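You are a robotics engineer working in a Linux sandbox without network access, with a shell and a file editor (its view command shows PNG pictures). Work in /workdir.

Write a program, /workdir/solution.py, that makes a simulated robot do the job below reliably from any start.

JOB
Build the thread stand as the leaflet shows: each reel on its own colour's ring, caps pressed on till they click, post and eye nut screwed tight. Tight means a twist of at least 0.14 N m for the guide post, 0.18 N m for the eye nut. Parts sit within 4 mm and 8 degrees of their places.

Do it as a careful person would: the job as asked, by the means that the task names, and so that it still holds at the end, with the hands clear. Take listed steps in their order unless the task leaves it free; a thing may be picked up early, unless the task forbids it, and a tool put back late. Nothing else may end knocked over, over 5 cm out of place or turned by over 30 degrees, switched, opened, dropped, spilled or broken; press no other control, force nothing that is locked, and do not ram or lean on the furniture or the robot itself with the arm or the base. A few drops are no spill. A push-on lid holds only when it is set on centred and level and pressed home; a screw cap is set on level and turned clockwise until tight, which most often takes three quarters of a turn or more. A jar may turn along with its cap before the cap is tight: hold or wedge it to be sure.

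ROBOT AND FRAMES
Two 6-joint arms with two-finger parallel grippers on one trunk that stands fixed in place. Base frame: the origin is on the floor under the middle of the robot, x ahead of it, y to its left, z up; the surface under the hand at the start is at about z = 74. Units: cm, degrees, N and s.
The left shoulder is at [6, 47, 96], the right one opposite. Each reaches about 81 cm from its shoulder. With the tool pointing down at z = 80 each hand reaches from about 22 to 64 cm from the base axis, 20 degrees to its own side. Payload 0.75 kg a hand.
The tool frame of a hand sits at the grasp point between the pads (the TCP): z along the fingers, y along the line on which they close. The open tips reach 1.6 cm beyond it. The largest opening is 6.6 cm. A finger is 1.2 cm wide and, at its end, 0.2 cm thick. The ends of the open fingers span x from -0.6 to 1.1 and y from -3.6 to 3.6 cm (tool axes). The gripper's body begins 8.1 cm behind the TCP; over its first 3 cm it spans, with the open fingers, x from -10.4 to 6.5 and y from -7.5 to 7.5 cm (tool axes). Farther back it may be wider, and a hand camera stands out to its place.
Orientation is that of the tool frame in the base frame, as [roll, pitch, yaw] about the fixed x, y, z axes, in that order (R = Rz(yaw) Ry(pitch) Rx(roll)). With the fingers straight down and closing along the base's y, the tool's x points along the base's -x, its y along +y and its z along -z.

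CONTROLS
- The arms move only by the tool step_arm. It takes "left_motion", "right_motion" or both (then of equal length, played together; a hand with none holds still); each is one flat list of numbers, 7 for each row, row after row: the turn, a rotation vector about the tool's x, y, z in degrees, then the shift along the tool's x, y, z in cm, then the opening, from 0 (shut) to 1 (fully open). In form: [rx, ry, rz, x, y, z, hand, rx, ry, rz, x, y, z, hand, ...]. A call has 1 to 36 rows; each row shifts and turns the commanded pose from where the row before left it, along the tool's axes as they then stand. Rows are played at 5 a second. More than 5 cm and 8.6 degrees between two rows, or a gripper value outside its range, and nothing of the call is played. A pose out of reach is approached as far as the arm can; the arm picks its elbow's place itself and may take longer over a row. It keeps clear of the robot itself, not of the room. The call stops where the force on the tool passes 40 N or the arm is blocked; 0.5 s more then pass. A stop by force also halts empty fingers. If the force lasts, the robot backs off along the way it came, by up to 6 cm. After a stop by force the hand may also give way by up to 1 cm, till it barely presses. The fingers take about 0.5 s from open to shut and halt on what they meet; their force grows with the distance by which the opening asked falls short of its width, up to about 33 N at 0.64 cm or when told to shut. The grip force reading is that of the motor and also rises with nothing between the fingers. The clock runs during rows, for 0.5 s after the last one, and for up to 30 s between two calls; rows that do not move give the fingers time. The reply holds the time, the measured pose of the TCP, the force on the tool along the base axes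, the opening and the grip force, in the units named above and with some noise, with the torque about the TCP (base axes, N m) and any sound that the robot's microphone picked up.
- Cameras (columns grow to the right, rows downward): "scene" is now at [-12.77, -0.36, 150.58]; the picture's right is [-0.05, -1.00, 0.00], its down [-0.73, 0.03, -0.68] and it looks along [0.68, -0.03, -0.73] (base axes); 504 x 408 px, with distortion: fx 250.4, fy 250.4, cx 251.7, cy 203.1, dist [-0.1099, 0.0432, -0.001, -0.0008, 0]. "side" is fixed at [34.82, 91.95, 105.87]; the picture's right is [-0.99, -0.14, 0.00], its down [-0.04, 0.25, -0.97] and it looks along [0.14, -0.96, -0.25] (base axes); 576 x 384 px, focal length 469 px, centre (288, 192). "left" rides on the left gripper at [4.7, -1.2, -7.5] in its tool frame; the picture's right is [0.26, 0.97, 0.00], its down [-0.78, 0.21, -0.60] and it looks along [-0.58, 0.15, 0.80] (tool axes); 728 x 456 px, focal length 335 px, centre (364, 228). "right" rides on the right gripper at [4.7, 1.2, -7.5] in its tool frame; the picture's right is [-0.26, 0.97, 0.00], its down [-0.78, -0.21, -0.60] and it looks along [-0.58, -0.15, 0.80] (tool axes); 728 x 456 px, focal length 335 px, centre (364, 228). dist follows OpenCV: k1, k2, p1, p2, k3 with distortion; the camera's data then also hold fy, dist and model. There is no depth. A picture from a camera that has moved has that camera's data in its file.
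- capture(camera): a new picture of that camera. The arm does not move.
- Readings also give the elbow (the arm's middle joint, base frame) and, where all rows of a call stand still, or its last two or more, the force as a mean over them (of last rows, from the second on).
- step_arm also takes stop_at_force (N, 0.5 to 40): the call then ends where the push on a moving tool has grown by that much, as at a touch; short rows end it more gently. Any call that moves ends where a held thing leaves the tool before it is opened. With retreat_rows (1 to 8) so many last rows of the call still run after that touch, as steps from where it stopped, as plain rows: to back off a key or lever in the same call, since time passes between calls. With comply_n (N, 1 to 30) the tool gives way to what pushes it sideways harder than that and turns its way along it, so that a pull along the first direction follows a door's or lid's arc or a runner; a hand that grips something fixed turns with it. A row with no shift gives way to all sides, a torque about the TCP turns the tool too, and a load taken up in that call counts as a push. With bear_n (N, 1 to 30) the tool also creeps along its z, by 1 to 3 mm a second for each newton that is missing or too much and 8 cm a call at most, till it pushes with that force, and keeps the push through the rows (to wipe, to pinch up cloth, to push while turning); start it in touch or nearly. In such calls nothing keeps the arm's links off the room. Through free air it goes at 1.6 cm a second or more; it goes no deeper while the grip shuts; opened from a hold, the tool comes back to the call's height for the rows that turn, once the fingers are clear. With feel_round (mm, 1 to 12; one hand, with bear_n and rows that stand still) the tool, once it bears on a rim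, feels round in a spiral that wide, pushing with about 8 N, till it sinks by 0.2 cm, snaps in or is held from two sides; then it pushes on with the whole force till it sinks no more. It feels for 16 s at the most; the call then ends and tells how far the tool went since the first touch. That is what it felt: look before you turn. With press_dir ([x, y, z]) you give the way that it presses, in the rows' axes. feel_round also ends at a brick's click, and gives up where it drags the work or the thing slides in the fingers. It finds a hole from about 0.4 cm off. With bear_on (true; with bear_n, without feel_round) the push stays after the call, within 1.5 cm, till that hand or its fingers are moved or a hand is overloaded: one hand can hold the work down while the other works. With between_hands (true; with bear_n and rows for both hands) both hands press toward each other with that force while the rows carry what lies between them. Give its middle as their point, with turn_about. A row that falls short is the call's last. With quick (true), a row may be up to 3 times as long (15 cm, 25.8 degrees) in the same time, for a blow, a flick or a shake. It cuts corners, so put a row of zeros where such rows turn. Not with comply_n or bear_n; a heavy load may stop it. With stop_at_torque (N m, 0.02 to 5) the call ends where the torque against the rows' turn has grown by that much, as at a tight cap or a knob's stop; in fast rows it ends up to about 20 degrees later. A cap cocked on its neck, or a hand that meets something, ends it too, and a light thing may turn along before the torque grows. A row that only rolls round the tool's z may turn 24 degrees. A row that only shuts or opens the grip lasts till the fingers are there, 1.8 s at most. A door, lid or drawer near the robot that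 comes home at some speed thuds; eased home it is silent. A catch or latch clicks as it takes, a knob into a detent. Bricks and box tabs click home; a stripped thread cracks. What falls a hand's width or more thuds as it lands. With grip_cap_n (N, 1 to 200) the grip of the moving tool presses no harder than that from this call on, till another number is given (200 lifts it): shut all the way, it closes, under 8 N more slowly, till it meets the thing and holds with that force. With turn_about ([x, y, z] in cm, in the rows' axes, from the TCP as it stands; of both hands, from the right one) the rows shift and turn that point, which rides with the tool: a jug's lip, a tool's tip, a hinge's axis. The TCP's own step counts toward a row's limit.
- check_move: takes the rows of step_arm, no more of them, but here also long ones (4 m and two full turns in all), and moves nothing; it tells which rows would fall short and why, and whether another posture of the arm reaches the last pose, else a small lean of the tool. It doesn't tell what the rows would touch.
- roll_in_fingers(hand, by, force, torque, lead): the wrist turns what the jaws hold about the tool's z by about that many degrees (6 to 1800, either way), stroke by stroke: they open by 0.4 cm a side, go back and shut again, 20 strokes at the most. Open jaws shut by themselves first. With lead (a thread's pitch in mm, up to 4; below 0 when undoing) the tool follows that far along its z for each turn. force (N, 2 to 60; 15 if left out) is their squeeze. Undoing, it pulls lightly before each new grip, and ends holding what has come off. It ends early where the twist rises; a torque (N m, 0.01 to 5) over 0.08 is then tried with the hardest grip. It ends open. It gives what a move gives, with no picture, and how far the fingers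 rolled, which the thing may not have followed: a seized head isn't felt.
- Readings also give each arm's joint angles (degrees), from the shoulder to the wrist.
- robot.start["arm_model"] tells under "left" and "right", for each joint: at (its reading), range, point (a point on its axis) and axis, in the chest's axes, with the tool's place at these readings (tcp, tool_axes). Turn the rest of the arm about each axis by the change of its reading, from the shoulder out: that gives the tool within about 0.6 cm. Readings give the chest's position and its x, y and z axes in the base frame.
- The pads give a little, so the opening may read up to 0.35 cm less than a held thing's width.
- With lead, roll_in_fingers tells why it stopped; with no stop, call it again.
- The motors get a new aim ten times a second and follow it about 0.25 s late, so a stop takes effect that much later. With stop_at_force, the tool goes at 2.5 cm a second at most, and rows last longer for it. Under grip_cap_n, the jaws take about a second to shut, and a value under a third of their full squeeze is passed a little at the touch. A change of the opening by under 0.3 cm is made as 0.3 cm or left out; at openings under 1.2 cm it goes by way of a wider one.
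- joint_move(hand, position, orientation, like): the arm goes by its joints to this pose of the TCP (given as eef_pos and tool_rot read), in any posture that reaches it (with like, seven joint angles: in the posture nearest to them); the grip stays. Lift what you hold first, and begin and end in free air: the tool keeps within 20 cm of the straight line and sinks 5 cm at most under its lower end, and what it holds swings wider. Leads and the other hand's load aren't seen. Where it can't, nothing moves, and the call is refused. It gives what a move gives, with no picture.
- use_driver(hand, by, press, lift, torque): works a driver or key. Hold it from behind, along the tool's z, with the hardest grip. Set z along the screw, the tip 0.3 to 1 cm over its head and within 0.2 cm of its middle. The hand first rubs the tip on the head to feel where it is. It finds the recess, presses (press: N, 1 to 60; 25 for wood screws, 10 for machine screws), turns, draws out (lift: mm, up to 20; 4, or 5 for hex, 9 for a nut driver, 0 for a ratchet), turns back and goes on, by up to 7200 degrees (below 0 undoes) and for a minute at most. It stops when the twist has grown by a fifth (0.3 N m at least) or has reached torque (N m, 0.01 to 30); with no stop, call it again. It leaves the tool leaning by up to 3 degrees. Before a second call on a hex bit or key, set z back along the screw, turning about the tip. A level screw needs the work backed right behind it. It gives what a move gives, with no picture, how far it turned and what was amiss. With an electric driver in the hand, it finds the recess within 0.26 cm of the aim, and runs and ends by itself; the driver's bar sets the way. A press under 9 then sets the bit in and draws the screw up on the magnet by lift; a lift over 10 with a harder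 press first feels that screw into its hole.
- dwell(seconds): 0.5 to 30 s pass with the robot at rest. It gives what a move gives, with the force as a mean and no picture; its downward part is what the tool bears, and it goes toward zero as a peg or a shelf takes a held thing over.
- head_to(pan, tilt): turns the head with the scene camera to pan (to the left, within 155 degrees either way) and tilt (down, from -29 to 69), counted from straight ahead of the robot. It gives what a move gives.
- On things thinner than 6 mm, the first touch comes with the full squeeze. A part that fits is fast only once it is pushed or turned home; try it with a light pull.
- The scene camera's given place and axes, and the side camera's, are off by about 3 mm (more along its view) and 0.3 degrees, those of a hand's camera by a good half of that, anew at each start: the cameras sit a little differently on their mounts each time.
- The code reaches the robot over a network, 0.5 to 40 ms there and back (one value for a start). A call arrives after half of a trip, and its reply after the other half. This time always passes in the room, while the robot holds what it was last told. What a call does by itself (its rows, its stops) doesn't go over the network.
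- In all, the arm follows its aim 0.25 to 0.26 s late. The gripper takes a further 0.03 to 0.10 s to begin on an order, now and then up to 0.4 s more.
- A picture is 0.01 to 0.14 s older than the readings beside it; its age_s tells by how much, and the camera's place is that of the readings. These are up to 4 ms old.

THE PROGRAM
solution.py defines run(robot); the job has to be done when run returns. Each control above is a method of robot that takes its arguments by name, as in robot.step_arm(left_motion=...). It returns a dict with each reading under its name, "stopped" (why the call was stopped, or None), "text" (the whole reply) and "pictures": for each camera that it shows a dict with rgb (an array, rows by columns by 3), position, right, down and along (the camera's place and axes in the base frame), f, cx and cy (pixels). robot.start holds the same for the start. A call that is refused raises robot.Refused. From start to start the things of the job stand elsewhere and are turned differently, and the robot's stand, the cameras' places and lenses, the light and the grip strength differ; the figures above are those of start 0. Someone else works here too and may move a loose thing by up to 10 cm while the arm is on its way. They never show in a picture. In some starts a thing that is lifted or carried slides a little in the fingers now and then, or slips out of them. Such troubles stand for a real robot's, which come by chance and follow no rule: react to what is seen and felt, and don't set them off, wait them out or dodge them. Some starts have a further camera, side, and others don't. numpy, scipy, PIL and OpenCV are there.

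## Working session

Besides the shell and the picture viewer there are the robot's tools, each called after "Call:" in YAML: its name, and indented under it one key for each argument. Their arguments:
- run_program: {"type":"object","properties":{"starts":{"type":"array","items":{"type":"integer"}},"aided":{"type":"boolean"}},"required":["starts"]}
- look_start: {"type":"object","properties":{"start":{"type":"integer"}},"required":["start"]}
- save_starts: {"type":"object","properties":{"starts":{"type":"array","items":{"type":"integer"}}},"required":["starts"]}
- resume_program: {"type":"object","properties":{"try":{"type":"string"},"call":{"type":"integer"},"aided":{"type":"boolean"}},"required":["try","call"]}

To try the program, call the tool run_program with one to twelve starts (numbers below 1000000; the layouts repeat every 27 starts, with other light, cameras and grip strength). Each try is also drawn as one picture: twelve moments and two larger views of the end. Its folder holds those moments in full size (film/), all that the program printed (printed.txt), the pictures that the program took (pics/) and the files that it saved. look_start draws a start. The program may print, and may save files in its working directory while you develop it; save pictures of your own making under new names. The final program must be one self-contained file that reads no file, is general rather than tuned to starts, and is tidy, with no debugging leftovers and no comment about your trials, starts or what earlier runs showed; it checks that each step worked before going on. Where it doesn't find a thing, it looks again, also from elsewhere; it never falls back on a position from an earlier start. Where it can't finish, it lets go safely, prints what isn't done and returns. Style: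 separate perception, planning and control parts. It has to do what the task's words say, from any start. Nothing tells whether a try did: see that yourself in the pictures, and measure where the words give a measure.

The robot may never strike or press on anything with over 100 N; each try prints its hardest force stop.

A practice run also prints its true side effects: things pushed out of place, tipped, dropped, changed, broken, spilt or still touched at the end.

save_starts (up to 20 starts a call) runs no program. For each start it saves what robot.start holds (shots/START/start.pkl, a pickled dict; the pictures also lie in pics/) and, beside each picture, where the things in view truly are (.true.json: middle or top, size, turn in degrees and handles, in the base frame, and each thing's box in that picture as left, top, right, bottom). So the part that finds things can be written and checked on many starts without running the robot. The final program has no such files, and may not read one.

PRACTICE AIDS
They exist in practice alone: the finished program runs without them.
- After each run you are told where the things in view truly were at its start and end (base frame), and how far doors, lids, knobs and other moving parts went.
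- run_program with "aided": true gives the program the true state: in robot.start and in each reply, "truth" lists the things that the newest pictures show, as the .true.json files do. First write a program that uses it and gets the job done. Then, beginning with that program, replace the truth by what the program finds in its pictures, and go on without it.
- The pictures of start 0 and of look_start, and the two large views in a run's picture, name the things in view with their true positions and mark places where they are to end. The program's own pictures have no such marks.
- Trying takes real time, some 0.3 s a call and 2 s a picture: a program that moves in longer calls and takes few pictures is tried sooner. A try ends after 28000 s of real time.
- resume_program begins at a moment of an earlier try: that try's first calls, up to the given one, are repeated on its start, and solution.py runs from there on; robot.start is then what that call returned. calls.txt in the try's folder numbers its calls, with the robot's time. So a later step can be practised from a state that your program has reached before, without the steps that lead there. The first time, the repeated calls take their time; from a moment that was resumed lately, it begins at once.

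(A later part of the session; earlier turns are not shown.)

View /workdir/view/g.png

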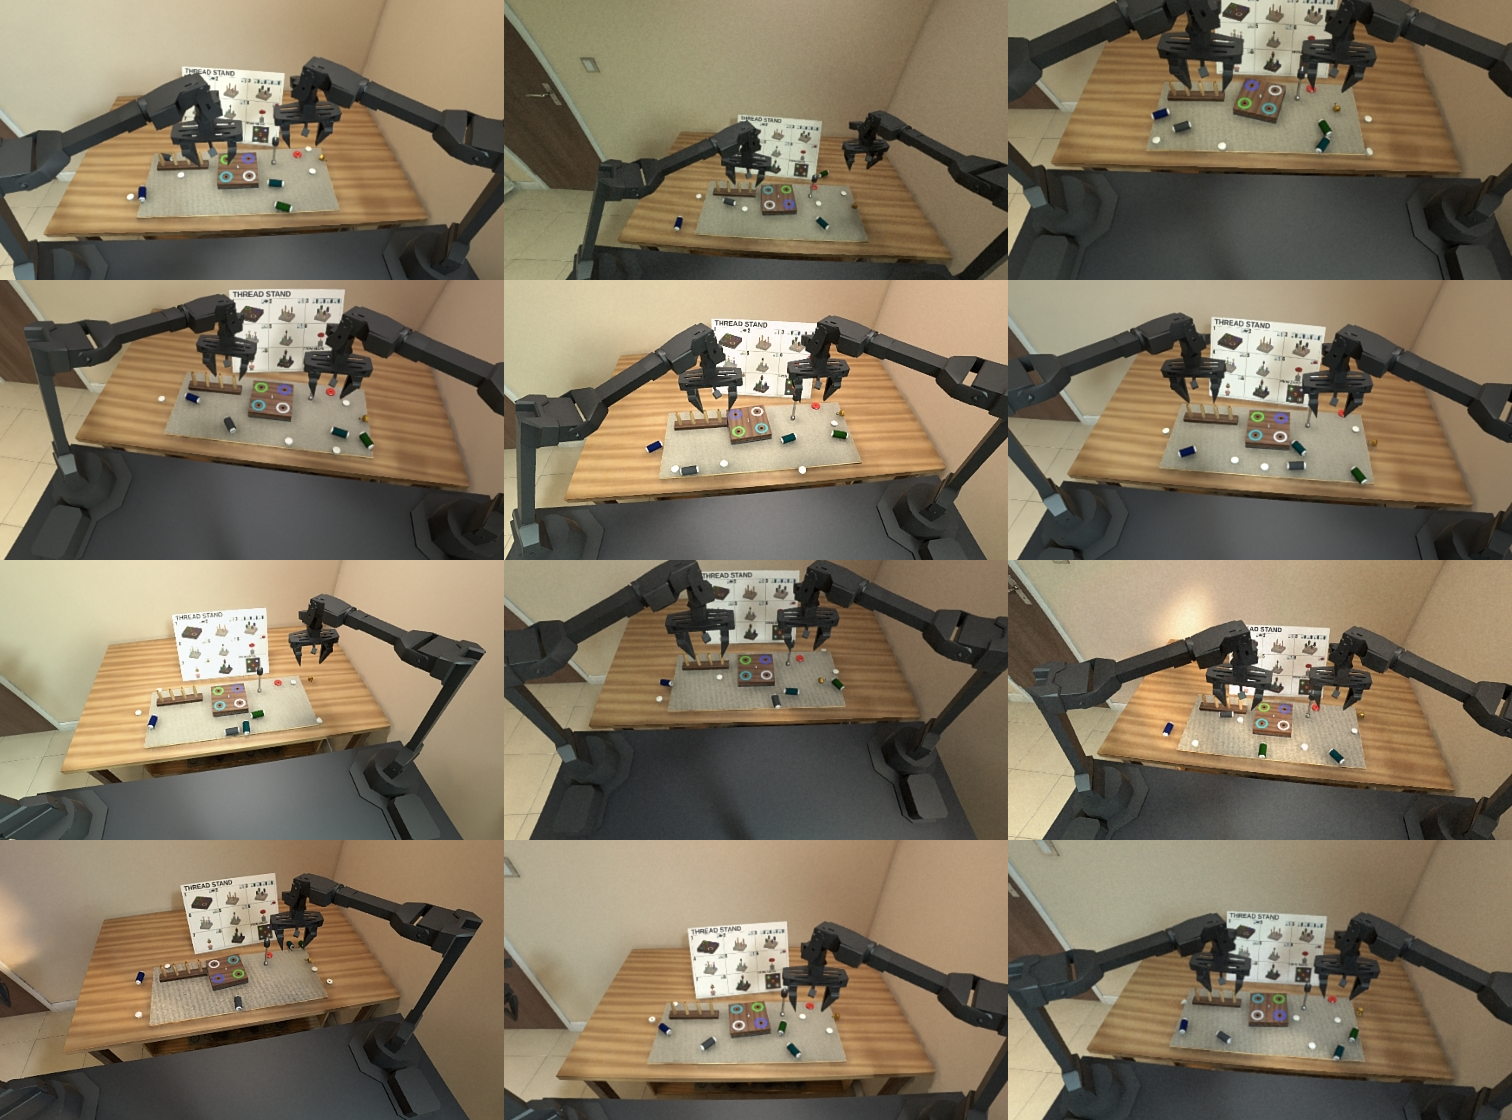

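View /workdir/view/l.png

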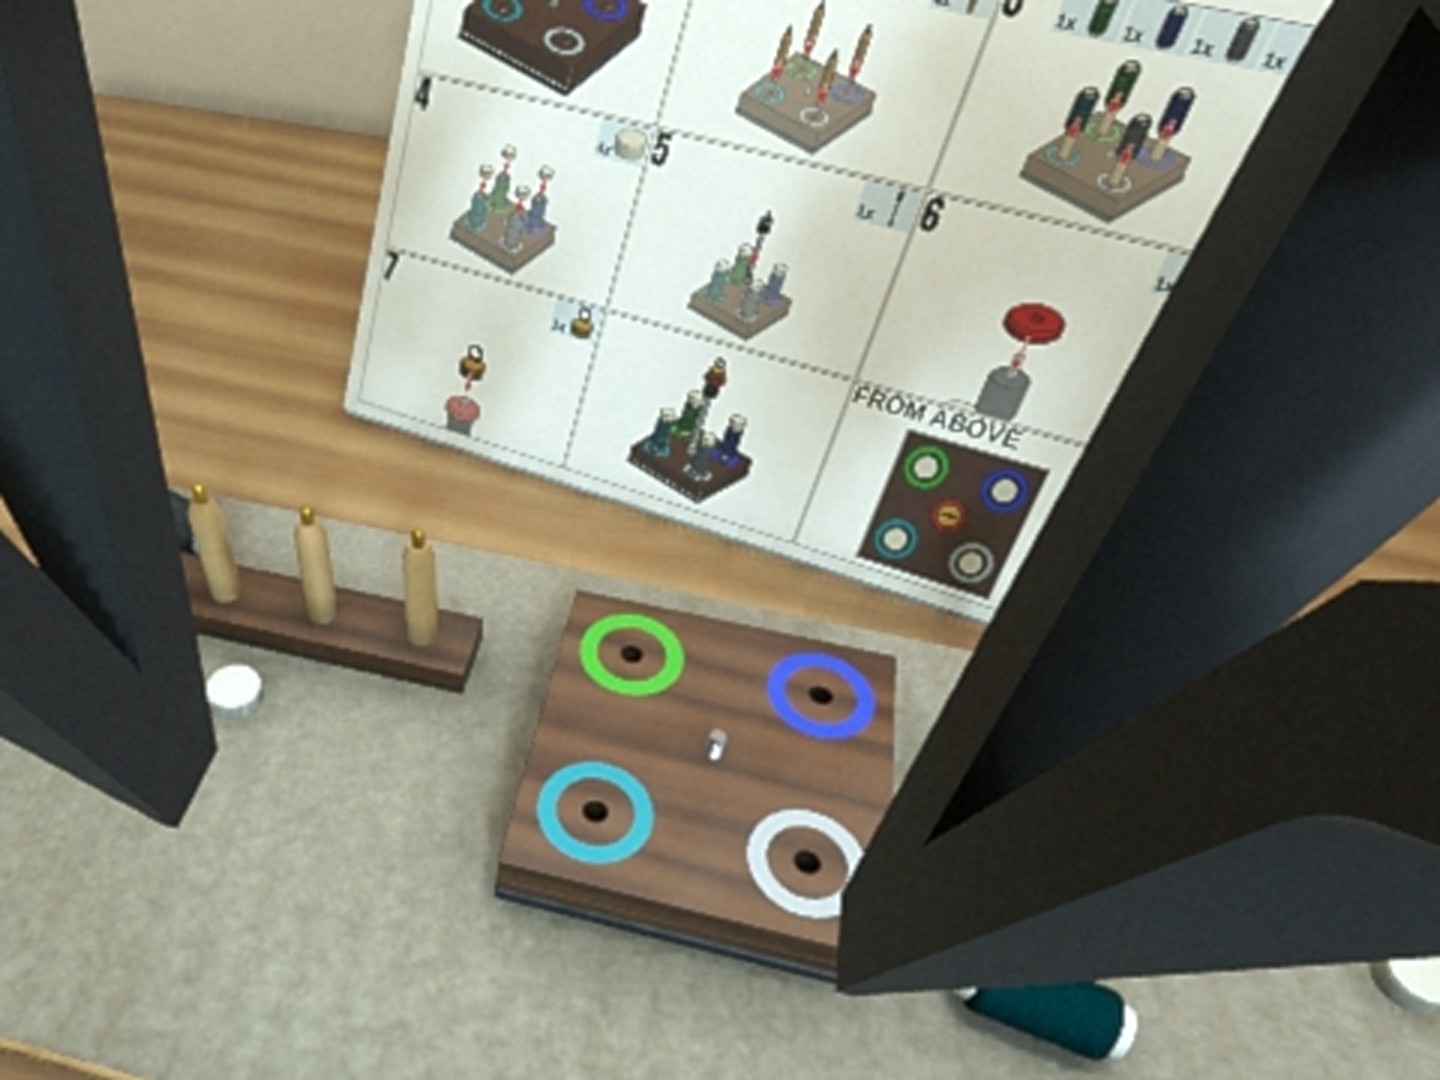

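```bash
cd /workdir; cat > /tmp/a.py <<'E'
import pickle, json, numpy as np, glob, cv2
for n in range(6,30):
    T={}
    for f in glob.glob(f'shots/{n}/pics/*.true.json'):
        for t in json.load(open(f))['things']:
            T[(t['name'],tuple(t['centre']))]=t
    o=[]
    sp=0
    for k in sorted(T):
        t=T[k]; nm=t['name']; c=t['centre']
        if nm=='spindle':
            sp+=1
            if sp>1: continue
        nm={'thread stand base':'BASE','reel cap':'cap','eye nut':'NUT','guide post':'post','tension disc':'disc','spindle':'sp'}.get(nm,nm[:2])
        o.append(f"{nm}({c[0]:.0f},{c[1]:.0f},{c[2]:.1f}"+(f" y{t['yaw']:.0f}" if nm in('BASE','NUT') else '')+(f" t{t['tilt']}" if (t['tilt']!=0 and len(nm)>2) or (len(nm)==2 and t['tilt'] not in (90,) and nm!='sp') else '')+")")
    print(n,len(T),' '.join(o))
E
python3 /tmp/a.py
```

```text
6 16 bl(46,30,76.5) NUT(60,-42,75.3 y91 t90) gr(43,-13,76.5) post(56,-16,82.7) cap(36,-38,75.2 t35) cap(53,37,74.6) cap(59,-33,75.7) cap(65,29,75.2 t37) si(36,-2,76.5) sp(56,12,79.4) te(37,-8,76.5) disc(60,-26,75.5) BASE(52,-2,77.2 y-90)
7 16 bl(43,35,75.8 t101) NUT(42,-30,76.4 y-52 t90) gr(39,-36,76.5) post(52,-16,82.7) cap(36,37,74.6) cap(45,13,75.7) cap(46,-37,75.7) cap(60,-34,75.3 t44) si(32,-10,76.5) sp(52,12,79.4) te(36,-16,76.5) disc(55,-22,75.5) BASE(48,-2,77.2 y-90)
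8 16 bl(38,44,75.4) NUT(55,-35,74.9 y-46 t122) gr(32,5,76.5) post(52,-12,82.7) cap(33,31,75.7) cap(36,-10,75.7) cap(46,-30,75.7) cap(46,16,75.7) si(48,22,76.5) sp(52,16,79.4) te(33,-22,76.5) disc(57,-15,75.5) BASE(48,2,77.2 y-90)
9 16 bl(59,33,75.4) NUT(55,-40,76.4 y158 t90) gr(65,-41,76.2 t64) post(56,-22,82.7) cap(40,32,74.6) cap(42,-46,74.6 t180) cap(49,-42,75.7) cap(63,21,75.7) si(38,-6,76.5) sp(56,6,79.4) te(66,-36,76.0 t71) disc(62,-24,75.5) BASE(54,-4,77.2 y96)
10 16 bl(49,34,76.5) NUT(55,-33,75.7 y-77 t70) gr(49,-11,76.5) post(56,-12,82.7) cap(48,-29,75.7) cap(55,-20,75.7) cap(55,41,74.6 t180) cap(63,33,75.7) si(42,16,76.5) sp(56,16,79.4) te(39,-14,76.5) disc(61,-24,75.5) BASE(54,2,77.2 y-173)
11 16 bl(37,34,76.5) NUT(51,-35,74.9 y-116 t122) gr(39,-30,76.5) post(51,-12,82.7) cap(33,-14,75.7) cap(45,-8,75.7) cap(45,-25,75.7) cap(50,38,75.2 t40) si(34,18,76.5) sp(51,16,79.4) te(31,-23,76.5) disc(56,-24,75.5) BASE(48,2,77.2 y-176)
12 16 bl(52,30,75.9 t76) NUT(43,-34,76.4 y5 t90) gr(30,-26,76.5) post(52,-22,82.7) cap(35,-22,75.7) cap(36,29,75.1 t24) cap(43,-39,75.7) cap(44,8,75.7) si(41,-21,76.5) sp(52,6,79.4) te(56,-38,76.5) disc(59,-33,75.5) BASE(48,-8,77.2 y-90)
13 16 bl(46,35,75.7 t98) NUT(53,-35,76.4 y-16 t90) gr(40,-16,76.5) post(52,-16,82.7) cap(30,32,75.7) cap(31,-8,75.7) cap(47,-32,75.7) cap(52,34,75.1 t25) si(30,24,76.5) sp(52,12,79.4) te(31,5,76.5) disc(57,-17,75.5) BASE(48,-2,77.2 y-90)
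14 16 bl(50,36,76.5) NUT(46,-27,76.4 y-75 t90) gr(30,-12,76.5) post(52,-12,82.7) cap(37,-30,75.7) cap(41,42,74.6) cap(42,24,75.7) cap(44,-33,75.2 t35) si(42,-9,76.5) sp(52,16,79.4) te(35,-10,76.5) disc(58,-11,75.5) BASE(48,2,77.2 y-90)
15 16 bl(46,36,75.4) NUT(49,-34,76.4 y71 t90) gr(57,-34,76.5) post(52,-16,82.7) cap(32,-3,75.7) cap(37,31,75.7) cap(42,-33,75.7) cap(55,36,74.6 t180) si(48,11,76.5) sp(52,12,79.4) te(33,-12,76.5) disc(51,-25,75.5) BASE(50,-2,77.2 y-114)
16 16 bl(51,31,75.4) NUT(42,-39,76.4 y115 t90) gr(66,-43,75.4) post(52,-22,82.7) cap(33,-14,75.7) cap(35,33,74.6) cap(39,-32,75.7) cap(47,-46,74.6) si(45,12,76.5) sp(52,6,79.4) te(46,-18,76.5) disc(57,-19,75.5) BASE(34,14,77.2 y-88)
17 16 bl(38,32,76.5) NUT(45,-35,75.6 y-57) gr(32,-2,76.5) post(52,-12,82.7) cap(42,22,75.7) cap(47,-10,75.7) cap(50,-37,74.6) cap(52,38,75.2 t35) si(32,6,76.5) sp(52,16,79.4) te(33,-26,76.5) disc(54,-23,75.5) BASE(46,4,77.2 y-176)
18 16 bl(38,39,75.4) NUT(54,-36,76.4 y-5 t90) gr(43,-24,76.5) post(56,-16,82.7) cap(41,-35,75.7) cap(42,26,75.7) cap(50,11,75.7) cap(56,-41,74.6) si(62,28,76.5) sp(56,12,79.4) te(37,-18,76.5) disc(56,-24,75.5) BASE(52,-2,77.2 y-90)
19 16 bl(50,42,75.4) NUT(47,-29,76.4 y55 t90) gr(33,-24,76.1 t70) post(56,-12,82.7) cap(44,15,75.7) cap(47,35,75.7) cap(51,-11,75.7) cap(59,-25,75.7) si(51,18,76.5) sp(56,16,79.4) te(36,-11,76.5) disc(63,-17,75.5) BASE(52,2,77.2 y-90)
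20 16 bl(38,39,76.1 t110) NUT(52,-41,75.3 y95 t90) gr(45,-12,76.5) post(52,-12,82.7) cap(36,18,75.7) cap(37,32,75.7) cap(44,-29,75.7) cap(60,-27,75.2 t35) si(42,19,76.5) sp(52,16,79.4) te(31,-9,76.5) disc(54,-19,75.5) BASE(48,3,77.2 y-17)
21 16 bl(50,34,75.4) NUT(46,-38,76.4 y88 t90) gr(40,-33,76.5) post(52,-21,82.7) cap(26,-26,74.6 t180) cap(32,26,75.7) cap(44,28,75.2 t44) cap(55,-41,75.7) si(40,12,76.5) sp(52,7,79.4) te(34,-21,76.5) disc(57,-18,75.5) BASE(48,-7,77.2 y-90)
22 16 bl(35,32,76.5) NUT(50,-31,76.4 y-94 t90) gr(35,-11,76.5) post(52,-12,82.7) cap(41,-13,75.7) cap(46,-30,75.7) cap(46,15,75.7) cap(46,36,75.7) si(33,3,76.5) sp(52,16,79.4) te(30,-40,75.4) disc(59,-25,75.5) BASE(48,2,77.2 y-90)
23 16 bl(46,34,76.5) NUT(47,-39,75.3 y89 t90) gr(42,-18,76.5) post(52,-12,82.7) cap(45,-28,75.7) cap(45,42,74.6) cap(46,-9,75.7) cap(59,-31,75.7) si(58,34,76.5) sp(52,16,79.4) te(32,-30,76.5) disc(58,-22,75.5) BASE(48,2,77.2 y-90)
24 16 bl(50,31,75.4) NUT(50,-39,76.4 y-125 t90) gr(43,-19,76.5) post(52,-22,82.7) cap(29,-27,75.2 t40) cap(31,7,75.7) cap(44,-46,74.6) cap(45,25,75.7) si(32,-19,76.5) sp(52,6,79.4) te(40,-26,76.5) disc(57,-26,75.5) BASE(48,-5,77.2 y5)
25 16 bl(51,34,76.5) NUT(59,-34,75.5 y-100 t81) gr(64,-28,76.5) post(56,-12,82.7) cap(36,-30,75.7) cap(36,-11,75.7) cap(44,42,74.6) cap(49,-37,74.6) si(35,2,76.5) sp(56,16,79.4) te(51,-22,76.5) disc(63,-18,75.5) BASE(54,0,77.2 y96)
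26 16 bl(39,33,76.5) NUT(50,-36,75.2 y-108 t90) gr(38,-18,76.5) post(52,-12,82.7) cap(28,33,75.1 t26) cap(44,42,74.6) cap(46,-10,75.7) cap(48,-24,75.7) si(45,18,76.5) sp(52,16,79.4) te(32,1,76.5) disc(54,-19,75.5) BASE(48,2,77.2 y-90)
27 16 bl(38,37,76.5) NUT(52,-32,76.4 y-133 t90) gr(31,-13,76.5) post(52,-12,82.7) cap(38,42,74.6) cap(46,-26,75.7) cap(47,24,75.7) cap(58,-27,75.7) si(56,31,76.5) sp(52,16,79.4) te(41,-11,76.5) disc(55,-22,75.5) BASE(48,2,77.2 y-90)
28 16 bl(34,35,75.4) NUT(47,-41,76.4 y22 t90) gr(67,-31,75.4) post(52,-22,82.7) cap(42,8,75.7) cap(47,-25,75.7) cap(49,31,74.6) cap(54,-38,75.7) si(46,16,76.5) sp(52,6,79.4) te(37,-24,76.5) disc(57,-24,75.5) BASE(48,-6,77.2 y-175)
29 16 bl(43,35,76.5) NUT(47,-25,76.4 y-19 t90) gr(38,-20,76.5) post(52,-12,82.7) cap(31,-34,75.1 t26) cap(31,13,75.7) cap(33,34,75.7) cap(44,-36,74.6) si(38,27,76.5) sp(52,16,79.4) te(32,-18,76.5) disc(56,-17,75.5) BASE(50,1,77.2 y-14)
```

```bash
cd /workdir; cat > solution.py <<'E'
import numpy as np, time, os, sys
from scipy.spatial.transform import Rotation as Rot
def pose(r,h):
    return np.array(r[h+'_eef_pos']), Rot.from_euler('xyz',r[h+'_tool_rot'],degrees=True).as_matrix()
def rows(p0,R0,p1,R1,g,st=3.0,sa=7.0):
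    rv=Rot.from_matrix(R0.T@R1).as_rotvec()
    n=int(max(1,np.ceil(np.linalg.norm(p1-p0)/st),np.ceil(np.degrees(np.linalg.norm(rv))/sa)))
    out=[];R=R0
    for i in range(n):
        out+=list(np.degrees(rv)/n)+list(R.T@(p1-p0)/n)+[g]
        R=R@Rot.from_rotvec(rv/n).as_matrix()
    return [float(v) for v in out]
D=np.diag([-1.,1,-1])
def run(robot):
    print(os.getcwd(), os.listdir('.'), sys.version, [a for a in dir(robot) if a[0]!='_'], os.path.exists('/workdir/dev'))
    r=robot.start
    print(r['truth'][:1] if 'truth' in r and isinstance(r['truth'],list) else str(r.get('truth'))[:500])
    pl,Rl=pose(r,'left'); pr,Rr=pose(r,'right')
    def go(h,p,R,g=1):
        nonlocal pl,Rl,pr,Rr
        p=np.array(p,float)
        t=time.time()
        if h=='left':
            r=robot.step_arm(left_motion=rows(pl,Rl,p,R,g)); pl,Rl=p,R
        else:
            r=robot.step_arm(right_motion=rows(pr,Rr,p,R,g)); pr,Rr=p,R
        print(h,p,'->',r[h+'_eef_pos'],r[h+'_tool_rot'],r[h+'_ft_force'],r['time'],r['stopped'],list(r['pictures']),round(time.time()-t,2))
        return r
    print(robot.check_move(left_motion=rows(pl,Rl,np.array([40,45,100.]),D,1)))
    r=go('left',[35,45,100],D)
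    print(r['text']); print(r.keys())
    r=go('right',[35,-45,100],D)
    t=time.time(); r=robot.capture(camera='scene'); print(time.time()-t, r['text'])
    r=robot.head_to(pan=0,tilt=50); print(list(r['pictures']))
    go('right',[48,-31,88],D); robot.capture(camera='right')
    go('right',[52,-31.7,81],D); robot.capture(camera='right')
    go('right',[55.4,-21.7,81],D); robot.capture(camera='right')
    go('right',[46,-26,81],D); robot.capture(camera='right')
    go('right',[41,-11,82],D); robot.capture(camera='right')
    go('right',[41,-11,95],D)
    go('right',[51,-11,95],D); robot.capture(camera='right')
    go('right',[44,-11,95],Rot.from_euler('y',-30,degrees=True).as_matrix()@D); robot.capture(camera='right')
    go('right',[35,-45,100],D)
    go('left',[47,2,95],D); robot.capture(camera='left')
    go('left',[47,2,85],D); robot.capture(camera='left')
    go('left',[47,2,85],D,0); robot.capture(camera='left')
    robot.capture(camera='side')
    go('left',[47,2,90],D,1)
    go('left',[50,21,90],D,1); robot.capture(camera='left')
E
```

```text
(no output)
```

Call:
run_program:
  starts: [0]
  aided: true

```text
start 0: the program ran to its end; ended at 32 s after 31 calls; force stops 0; side effects: none; picture: runs/003_start0/film.png
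truly, at the start (base frame, cm): thread stand base middle [47.5, 2.5, 77.2], turned -90.0 degrees; spindle middle [51.5, 31.5, 79.4], turned -90.0 degrees; teal silk reel middle [40.9, -11.1, 76.5], turned -2.0 degrees; spindle middle [51.5, 26.5, 79.4], turned -90.0 degrees; silver silk reel middle [55.5, 31.4, 76.5], turned -2.0 degrees; spindle middle [51.5, 21.5, 79.4], turned -90.0 degrees; blue silk reel middle [38.4, 36.9, 76.5], turned 69.0 degrees; spindle middle [51.5, 16.5, 79.4], turned -90.0 degrees; green silk reel middle [31.0, -12.7, 76.5], turned -3.0 degrees; tension disc middle [55.4, -21.7, 75.5], turned -169.0 degrees; reel cap middle [46.6, 24.1, 75.7], turned 33.0 degrees; reel cap middle [38.1, 41.8, 74.6], turned -128.0 degrees; reel cap middle [57.9, -26.7, 75.7], turned 164.0 degrees; reel cap middle [46.2, -25.9, 75.7], turned 78.0 degrees; guide post middle [51.5, -11.5, 82.7], turned -90.0 degrees; eye nut middle [51.9, -31.7, 76.4], turned -133.0 degrees
truly, at the end (base frame, cm): thread stand base middle [47.5, 2.5, 77.2], turned -90.0 degrees; spindle middle [51.5, 31.5, 79.4], turned -90.0 degrees; teal silk reel middle [40.9, -11.1, 76.5], turned -2.0 degrees; spindle middle [51.5, 26.5, 79.4], turned -90.0 degrees; silver silk reel middle [55.5, 31.4, 76.5], turned -2.0 degrees; spindle middle [51.5, 21.5, 79.4], turned -90.0 degrees; blue silk reel middle [38.4, 36.9, 76.5], turned 69.0 degrees; spindle middle [51.5, 16.5, 79.4], turned -90.0 degrees; green silk reel middle [31.0, -12.7, 76.5], turned -3.0 degrees; tension disc middle [55.4, -21.7, 75.5], turned -169.0 degrees; reel cap middle [46.6, 24.1, 75.7], turned 33.0 degrees; reel cap middle [38.1, 41.8, 74.6], turned -128.0 degrees; reel cap middle [57.9, -26.7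, 75.7], turned 164.0 degrees; reel cap middle [46.2, -25.9, 75.7], turned 78.0 degrees; guide post middle [51.5, -11.5, 82.7], turned -90.0 degrees; eye nut middle [51.9, -31.7, 76.4], turned -133.0 degrees
28, 106.3]
right_tool_rot: [-179.0, -0.6, -179.8]
right_ft_force: [1.0, 1.6, 1.6]
right_moment: [-0.04, 0.06, 0.03]
right_grip_width: 6.6
right_gripper_force: 0.0
right_joint angles: [50.8, 10.8, 0.0, 75.6, -0.1, 94.8, 50.5]
right_elbow: [13.18, -38.1, 124.4]
left joints allow a turn about the tool's z of: [170.0, -170.0]
chest position: [-0.01, -0.0, 95.99]
chest axes: [[1.0, 0.0, 0.0], [0.0, 1.0, 0.0], [0.0, 0.0, 1.0]]
head pan, tilt: [-2.6, 47.3]
dict_keys(['stopped', 'text', 'time', 'left_eef_pos', 'left_tool_rot', 'left_ft_force', 'left_moment', 'left_grip_width', 'left_gripper_force', 'left_joint angles', 'left_elbow', 'right_eef_pos', 'right_tool_rot', 'right_ft_force', 'right_moment', 'right_grip_width', 'right_gripper_force', 'right_joint angles', 'right_elbow', "left joints allow a turn about the tool's z of", 'chest position', 'chest axes', 'head pan, tilt', 'truth', 'pictures'])
right [ 35. -45. 100.] -> [35.09, -44.81, 99.76] [179.3, -0.3, -180.0] [5.5, 0.9, 1.1] 6.0 None [] 3.12
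1.3885972499847412 taken
[]
right [ 48. -31.  88.] -> [47.61, -31.14, 88.02] [179.6, -0.5, -179.9] [-6.6, -2.3, -0.8] 9.2 None [] 2.67
right [ 52.  -31.7  81. ] -> [51.52, -31.34, 81.01] [179.6, -0.6, -179.9] [-7.2, -2.4, 2.2] 10.4 None [] 1.64
right [ 55.4 -21.7  81. ] -> [55.13, -21.71, 81.02] [179.7, -0.5, -179.8] [-10.6, -6.1, 0.5] 11.8 None [] 1.24
right [ 46. -26.  81.] -> [46.01, -26.04, 80.42] [180.0, -0.8, 180.0] [7.7, 3.2, -3.5] 13.2 None [] 1.2
right [ 41. -11.  82.] -> [40.86, -11.1, 82.13] [-180.0, -0.1, -179.7] [-5.5, -6.1, 1.6] 15.0 None [] 2.09
right [ 41. -11.  95.] -> [40.79, -11.1, 93.72] [-178.9, -1.1, -179.7] [-0.5, -0.2, -4.1] 16.6 None [] 2.14
right [ 51. -11.  95.] -> [50.52, -10.78, 94.96] [-179.9, -0.3, -180.0] [-6.0, -2.8, 0.3] 17.9 None [] 1.88
right [ 44. -11.  95.] -> [43.85, -10.94, 94.33] [-179.4, 29.0, 180.0] [5.6, 6.3, 0.5] 19.6 None [] 1.66
right [ 35. -45. 100.] -> [34.9, -44.67, 99.69] [179.2, -0.3, 179.8] [3.6, 1.6, 0.4] 22.6 None [] 3.11
left [47.  2. 95.] -> [45.92, 6.3, 95.1] [179.5, -1.0, 179.9] [-2.9, 4.8, -0.4] 26.0 None [] 2.55
left [47.  2. 85.] -> [45.91, 6.27, 85.63] [179.9, -0.6, -179.9] [-5.3, 7.0, 1.3] 27.4 None [] 1.38
left [47.  2. 85.] -> [45.91, 6.2, 85.59] [180.0, -0.6, -179.9] [-7.8, 7.6, 0.1] 28.6 None [] 0.96
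left [47.  2. 90.] -> [45.87, 6.38, 88.92] [178.8, -1.4, -179.9] [0.7, -0.5, -3.1] 29.6 None [] 0.93
left [50. 21. 90.] -> [48.84, 24.86, 89.63] [-179.9, -0.9, -179.7] [8.5, -4.9, -1.1] 31.6 None [] 2.06
```

```bash
cd /workdir; ls runs/003_start0 runs/003_start0/pics; head -c 2500 runs/003_start0/printed.txt; cat runs/003_start0/calls.txt | head -8 | cut -c1-300
```

```text
runs/003_start0:
calls.txt
film
film.png
pics
printed.txt
solution.py

runs/003_start0/pics:
000_left.json
000_left.png
000_right.json
000_right.png
000_scene.json
000_scene.png
000_side.json
000_side.png
005_scene.json
005_scene.png
008_right.json
008_right.png
010_right.json
010_right.png
013_right.json
013_right.png
015_right.json
015_right.png
017_right.json
017_right.png
021_right.json
021_right.png
023_right.json
023_right.png
027_left.json
027_left.png
029_left.json
029_left.png
031_left.json
031_left.png
032_side.json
032_side.png
036_left.json
036_left.png
/workdir/runs/003_start0 ['.link', 'solution.py', 'printed.txt', 'pics'] 3.13.15 (main, Aug  5 2026, 12:25:43) [GCC 15.3.0] ['Refused', 'start'] True
[{'name': 'thread stand base', 'centre': [47.5, 2.5, 77.2], 'size': [15.0, 15.0, 4.3], 'yaw': -90.0, 'tilt': 0, 'foot_top_z': [75.1, 79.4]}]
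{'stopped': None, 'text': 'every row is in reach', 'every row is in reach': '', 'truth': [{'name': 'thread stand base', 'centre': [47.5, 2.5, 77.2], 'size': [15.0, 15.0, 4.3], 'yaw': -90.0, 'tilt': 0, 'foot_top_z': [75.1, 79.4]}, {'name': 'spindle', 'centre': [51.5, 31.5, 79.4], 'size': [1.4, 1.4, 8.3], 'yaw': -90.0, 'tilt': 0, 'foot_top_z': [75.2, 83.5]}, {'name': 'teal silk reel', 'centre': [40.9, -11.1, 76.5], 'size': [2.7, 2.7, 5.8], 'yaw': -2.0, 'tilt': 90, 'foot_top_z': [75.1, 77.8]}, {'name': 'spindle', 'centre': [51.5, 26.5, 79.4], 'size': [1.4, 1.4, 8.3], 'yaw': -90.0, 'tilt': 0, 'foot_top_z': [75.2, 83.5]}, {'name': 'silver silk reel', 'centre': [55.5, 31.4, 76.5], 'size': [2.7, 2.7, 5.8], 'yaw': -2.0, 'tilt': 90, 'foot_top_z': [75.1, 77.8]}, {'name': 'spindle', 'centre': [51.5, 21.5, 79.4], 'size': [1.4, 1.4, 8.3], 'yaw': -90.0, 'tilt': 0, 'foot_top_z': [75.2, 83.5]}, {'name': 'blue silk reel', 'centre': [38.4, 36.9, 76.5], 'size': [2.7, 2.7, 5.8], 'yaw': 69.0, 'tilt': 90, 'foot_top_z': [75.1, 77.8]}, {'name': 'spindle', 'centre': [51.5, 16.5, 79.4], 'size': [1.4, 1.4, 8.3], 'yaw': -90.0, 'tilt': 0, 'foot_top_z': [75.2, 83.5]}, {'name': 'green silk reel', 'centre': [31.0, -12.7, 76.5], 'size': [2.7, 2.7, 5.8], 'yaw': -3.0, 'tilt': 90, 'foot_top_z': [75.1, 77.8]}, {'name': 'tension disc', 'centre': [55.4, -21.7, 75.5], 'size': [3.7, 3.7, 0.9], 'yaw': -169.0, 'tilt': 0, 'foot_top_z': [75.1, 76.0]}, {'name': 'reel cap', 'centre': [46.6, 24.1, 75.7], 'size': [2.6, 2.5, 1.2], 'yaw': 33.0, 'tilt': 0, 'foot_top_z': [75.1, 76.3]}, {'name': 'reel cap', 'centre': [38.1, 41.8, 74.6], 'size': [2.6, 2.5, 1.2], 'yaw': -128.0, 'tilt': 0, 'foot_top_z': [74.0, 75.2]}, {'name': 'reel cap', 'centre': [57.9, -26.7, 75.7], 'size': [2.6, 2.5, 1.2], 'yaw': 164.0, 'tilt': 0, 'foot_top_z':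 [75.1, 76.3]}, {'name': 'reel cap', 'centre': [46.2, -25.9, 75.7], 'size': [2.6, 2.5, 1.2], 'yaw': 78.0, 'tilt': 0, 'foot_top_z': [75.1, 76.3]}, {'name': 'guide post', 'centre': [51.5, -11.5, 82.7], 'size': [2.6, 2.6, 15.2], 'yaw': -90.0, 'tilt': 0, 'foot_top_z': [75.1, 90.3]}, {'name': 'eye nut', 'centre': [51.9, -31.7, 76.4], 'size': [2.5, 2.5, 3.1], 'yaw': -133.0, 'tilt': 90, 'foot_top_z': [75.1,1 0.1 s check_move
2 3.2 s step_arm
3 6.0 s step_arm
4 6.0 s capture
5 7.1 s head_to
6 9.2 s step_arm
7 9.2 s capture
8 10.4 s step_arm
```

View /workdir/runs/003_start0/film.png

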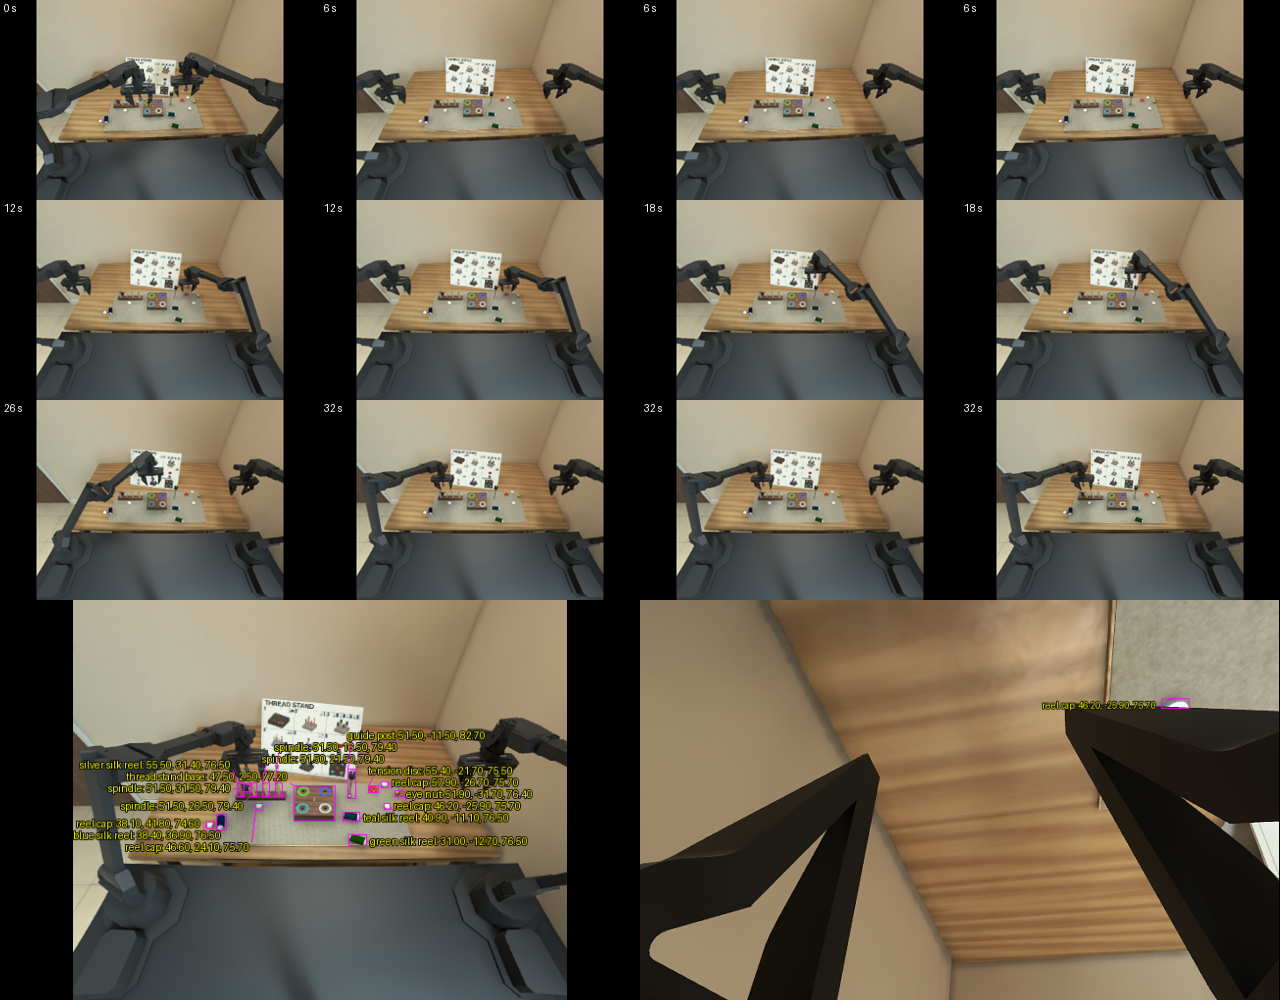

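```bash
cd /workdir; sed -n 4,14p runs/003_start0/printed.txt | cut -c1-300; cat > dev/mosaic.py <<'E'
import sys, cv2, numpy as np
def mosaic(files, out, cols=2, scale=1.0, flip=True, crop=None):
    ims=[]
    for f in files:
        a=cv2.imread(f)
        if crop: a=a[crop[1]:crop[3],crop[0]:crop[2]]
        if flip and ('left' in f or 'right' in f): a=a[::-1,::-1]
        a=cv2.resize(a,None,fx=scale,fy=scale,interpolation=cv2.INTER_CUBIC if scale>1 else cv2.INTER_AREA)
        cv2.putText(a,f.split('/')[-1][:-4],(3,14),0,0.5,(0,255,255),1)
        ims.append(a)
    h=max(i.shape[0] for i in ims); w=max(i.shape[1] for i in ims)
    rows=(len(ims)+cols-1)//cols
    g=np.zeros((rows*h,cols*w,3),np.uint8)
    for k,i in enumerate(ims): g[k//cols*h:k//cols*h+i.shape[0],k%cols*w:k%cols*w+i.shape[1]]=i
    cv2.imwrite(out,g)
if __name__=='__main__':
    import argparse
    ap=argparse.ArgumentParser(); ap.add_argument('files',nargs='+'); ap.add_argument('-c',type=int,default=2); ap.add_argument('-s',type=float,default=1); ap.add_argument('--crop',default=None); ap.add_argument('-o',default='view/m.png')
    a=ap.parse_args()
    mosaic(a.files,a.o,a.c,a.s,crop=[int(v) for v in a.crop.split(',')] if a.crop else None)
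E
cd runs/003_start0/pics; python3 /workdir/dev/mosaic.py 010_right.png 013_right.png 017_right.png 023_right.png 031_left.png 036_left.png -o /workdir/view/m.png
```

```text
left [ 35.  45. 100.] -> [34.91, 44.79, 100.06] [-179.1, 0.1, -179.9] [2.2, -0.6, 3.0] 3.2 None [] 3.99
time: 3.2
left_eef_pos: [34.91, 44.79, 100.06]
left_tool_rot: [-179.1, 0.1, -179.9]
left_ft_force: [2.2, -0.6, 3.0]
left_moment: [0.09, 0.1, 0.08]
left_grip_width: 6.6
left_gripper_force: 0.1
left_joint angles: [3.8, -11.9, 0.0, 114.5, 0.9, 77.2, 3.7]
left_elbow: [5.7, 47.01, 126.6]
right_eef_pos: [31.93, -15.28, 106.3]
```

View /workdir/view/m.png

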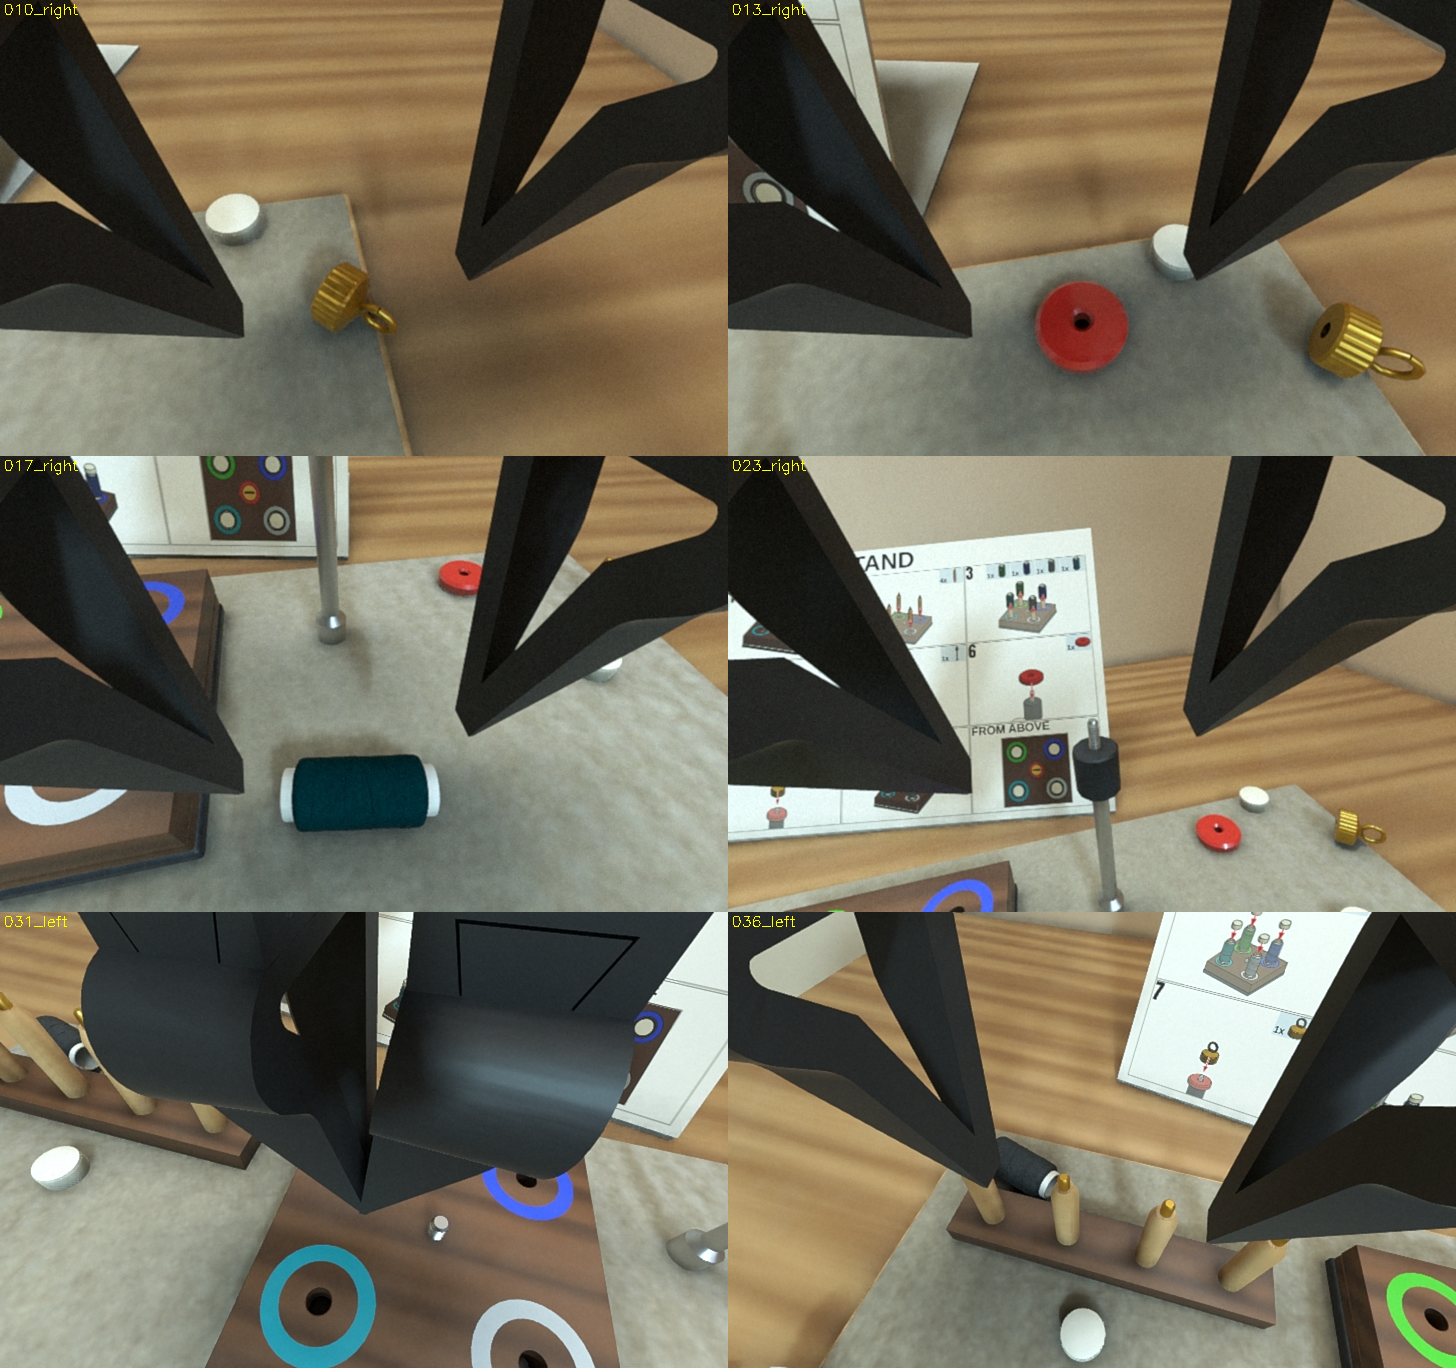

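```bash
cd /workdir; cat > dev/kin.py <<'E'
import numpy as np
from scipy.spatial.transform import Rotation as Rot
def rv(v): return Rot.from_rotvec(v).as_matrix()
def logR(R): return Rot.from_matrix(R).as_rotvec()
def eul(e): return Rot.from_euler('xyz',e,degrees=True).as_matrix()
J6=[0,1,3,4,5,6]
class Kin:
    def __init__(s,start,h):
        m=start['arm_model'][h]; c=np.array(start['chest position'])
        s.q0=np.radians(np.array(m['at'])[J6]); s.rng=np.radians(np.array(m['range'])[J6])
        s.pt=np.array(m['point'])[J6]+c; ax=np.array(m['axis'])[J6]; s.ax=ax/np.linalg.norm(ax,axis=1)[:,None]
        s.p0=np.array(m['tcp'])+c; u,_,vt=np.linalg.svd(np.array(m['tool_axes']).T); s.R0=u@vt
    def fk(s,q,full=False):
        R=np.eye(3); t=np.zeros(3); P=[];A=[]
        for i in range(6):
            P.append(R@s.pt[i]+t); A.append(R@s.ax[i])
            r=rv(s.ax[i]*(q[i]-s.q0[i])); t=t+R@(s.pt[i]-r@s.pt[i]); R=R@r
        p=R@s.p0+t; Rt=R@s.R0
        if full:
            P=np.array(P);A=np.array(A)
            return p,Rt,np.vstack([np.cross(A,p-P).T,A.T]),P,A
        return p,Rt
    def ik(s,p,R,q,it=30):
        q=q.copy()
        for _ in range(it):
            pp,RR,J,_,_=s.fk(q,True)
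            e=np.r_[p-pp,20*logR(R@RR.T)]
            if np.linalg.norm(e)<1e-4: break
            J=J.copy(); J[3:]*=20
            d=np.linalg.solve(J.T@J+0.05*np.eye(6),J.T@e)
            q+=d*min(1,0.4/np.abs(d).max())
        return q,np.linalg.norm(e)
def tool(az,pitch,roll=0):
    "az: heading deg, pitch: outward lean"
    return Rot.from_euler('z',az,degrees=True).as_matrix()@Rot.from_euler('y',-pitch,degrees=True).as_matrix()@np.diag([-1.,1,-1])@Rot.from_euler('z',roll,degrees=True).as_matrix()
E
cat > dev/rig.py <<'E'
import numpy as np, pickle, time
from kin import *
class Log:
    def __init__(s,robot):
        s.r=robot; s.start=robot.start; s.Refused=robot.Refused; s.log=[('start',{},robot.start,None)]; s.tag=None
    def __getattr__(s,n):
        def f(**k):
            r=getattr(s.r,n)(**k); s.log.append((n,k,r,s.tag)); return r
        return f
    def save(s): pickle.dump(s.log,open('log.pkl','wb'))
def pose(r,h): return np.array(r[h+'_eef_pos']), eul(r[h+'_tool_rot'])
def rows(p0,R0,p1,R1,g,st=4.0,sa=8.0,n=None):
    w=logR(R0.T@R1)
    if n is None: n=int(max(1,np.ceil(np.linalg.norm(p1-p0)/st),np.ceil(np.degrees(np.linalg.norm(w))/sa)))
    out=[];R=R0
    for i in range(n):
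        out+=list(np.degrees(w)/n)+list(R.T@(p1-p0)/n)+[g]
        R=R@rv(w/n)
    return [float(v) for v in out]
class Rig:
    def __init__(s,robot):
        s.r=Log(robot); s.last=robot.start
        s.cmd={h:pose(robot.start,h) for h in('left','right')}; s.g={'left':1,'right':1}
        s.kin={h:Kin(robot.start,h) for h in('left','right')}
    def go(s,h,p,R=None,g=None,st=4.0,n=None,still=0,**k):
        p=np.array(p,float); R=s.cmd[h][1] if R is None else R
        if g is not None: s.g[h]=g
        s.r.tag=(h,p,R)
        s.last=r=s.r.step_arm(**{h+'_motion':rows(*s.cmd[h],p,R,s.g[h],st,n=n)+[0,0,0,0,0,0,s.g[h]]*still},**k)
        s.cmd[h]=(p,R)
        if r['stopped']: print('STOP',r['stopped']); s.cmd[h]=pose(r,h)
        return r
    def cap(s,c): return s.r.capture(camera=c)
E
cat > solution.py <<'E'
import sys; sys.path.insert(0,'/workdir/dev')
from rig import *
def run(robot):
    g=Rig(robot); t0=time.time()
    B=np.array([t['centre'] for t in robot.start['truth'] if 'base' in t['name']][0]); B[2]=78.1
    rng=np.random.default_rng(1)
    g.go('left',[30,45,100],tool(0,0)); g.go('right',[30,-45,100],tool(0,0))
    g.r.head_to(pan=0,tilt=50); g.cap('scene')
    for h,sy in(('left',1),('right',-1)):
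        S=np.array([6,47*sy,96.]); k=g.kin[h]; q=k.q0; n=0
        while n<22:
            p=np.array([rng.uniform(28,46),sy*rng.uniform(-2,30),rng.uniform(88,102)])
            az=np.degrees(np.arctan2(p[1]-S[1],p[0]-S[0]))
            R=tool(az+rng.uniform(-40,40),rng.uniform(-15,50),rng.uniform(-50,50))
            q1,e=k.ik(p,R,k.q0)
            if e>0.01 or q1[2]<np.radians(25) or abs(q1[4])<0.3 or abs(q1[3])>1.3: continue
            c=p+R@np.array([4.7,-1.2*sy,-7.5]); rt=R@np.array([0.26*sy,0.97,0]); dn=R@np.array([-0.78,0.21*sy,-0.6]); al=R@np.array([-0.58,0.15*sy,0.8])
            d=B-c; u=335*(d@rt)/(d@al); v=335*(d@dn)/(d@al)
            if abs(u)>60 or not -110<v<60 or np.linalg.norm(d)<20: continue
            if np.hypot(p[0]-51,p[1]+15)<18 and p[2]<97: continue
            r=g.go(h,p,R); g.cap(h); n+=1
            if n==1: g.cap('side')
        g.go(h,[30,45*sy,100],tool(0,0))
    g.r.save(); print('wall',time.time()-t0, time.strftime('%X',time.gmtime(t0)))
E
```

```text
(no output)
```

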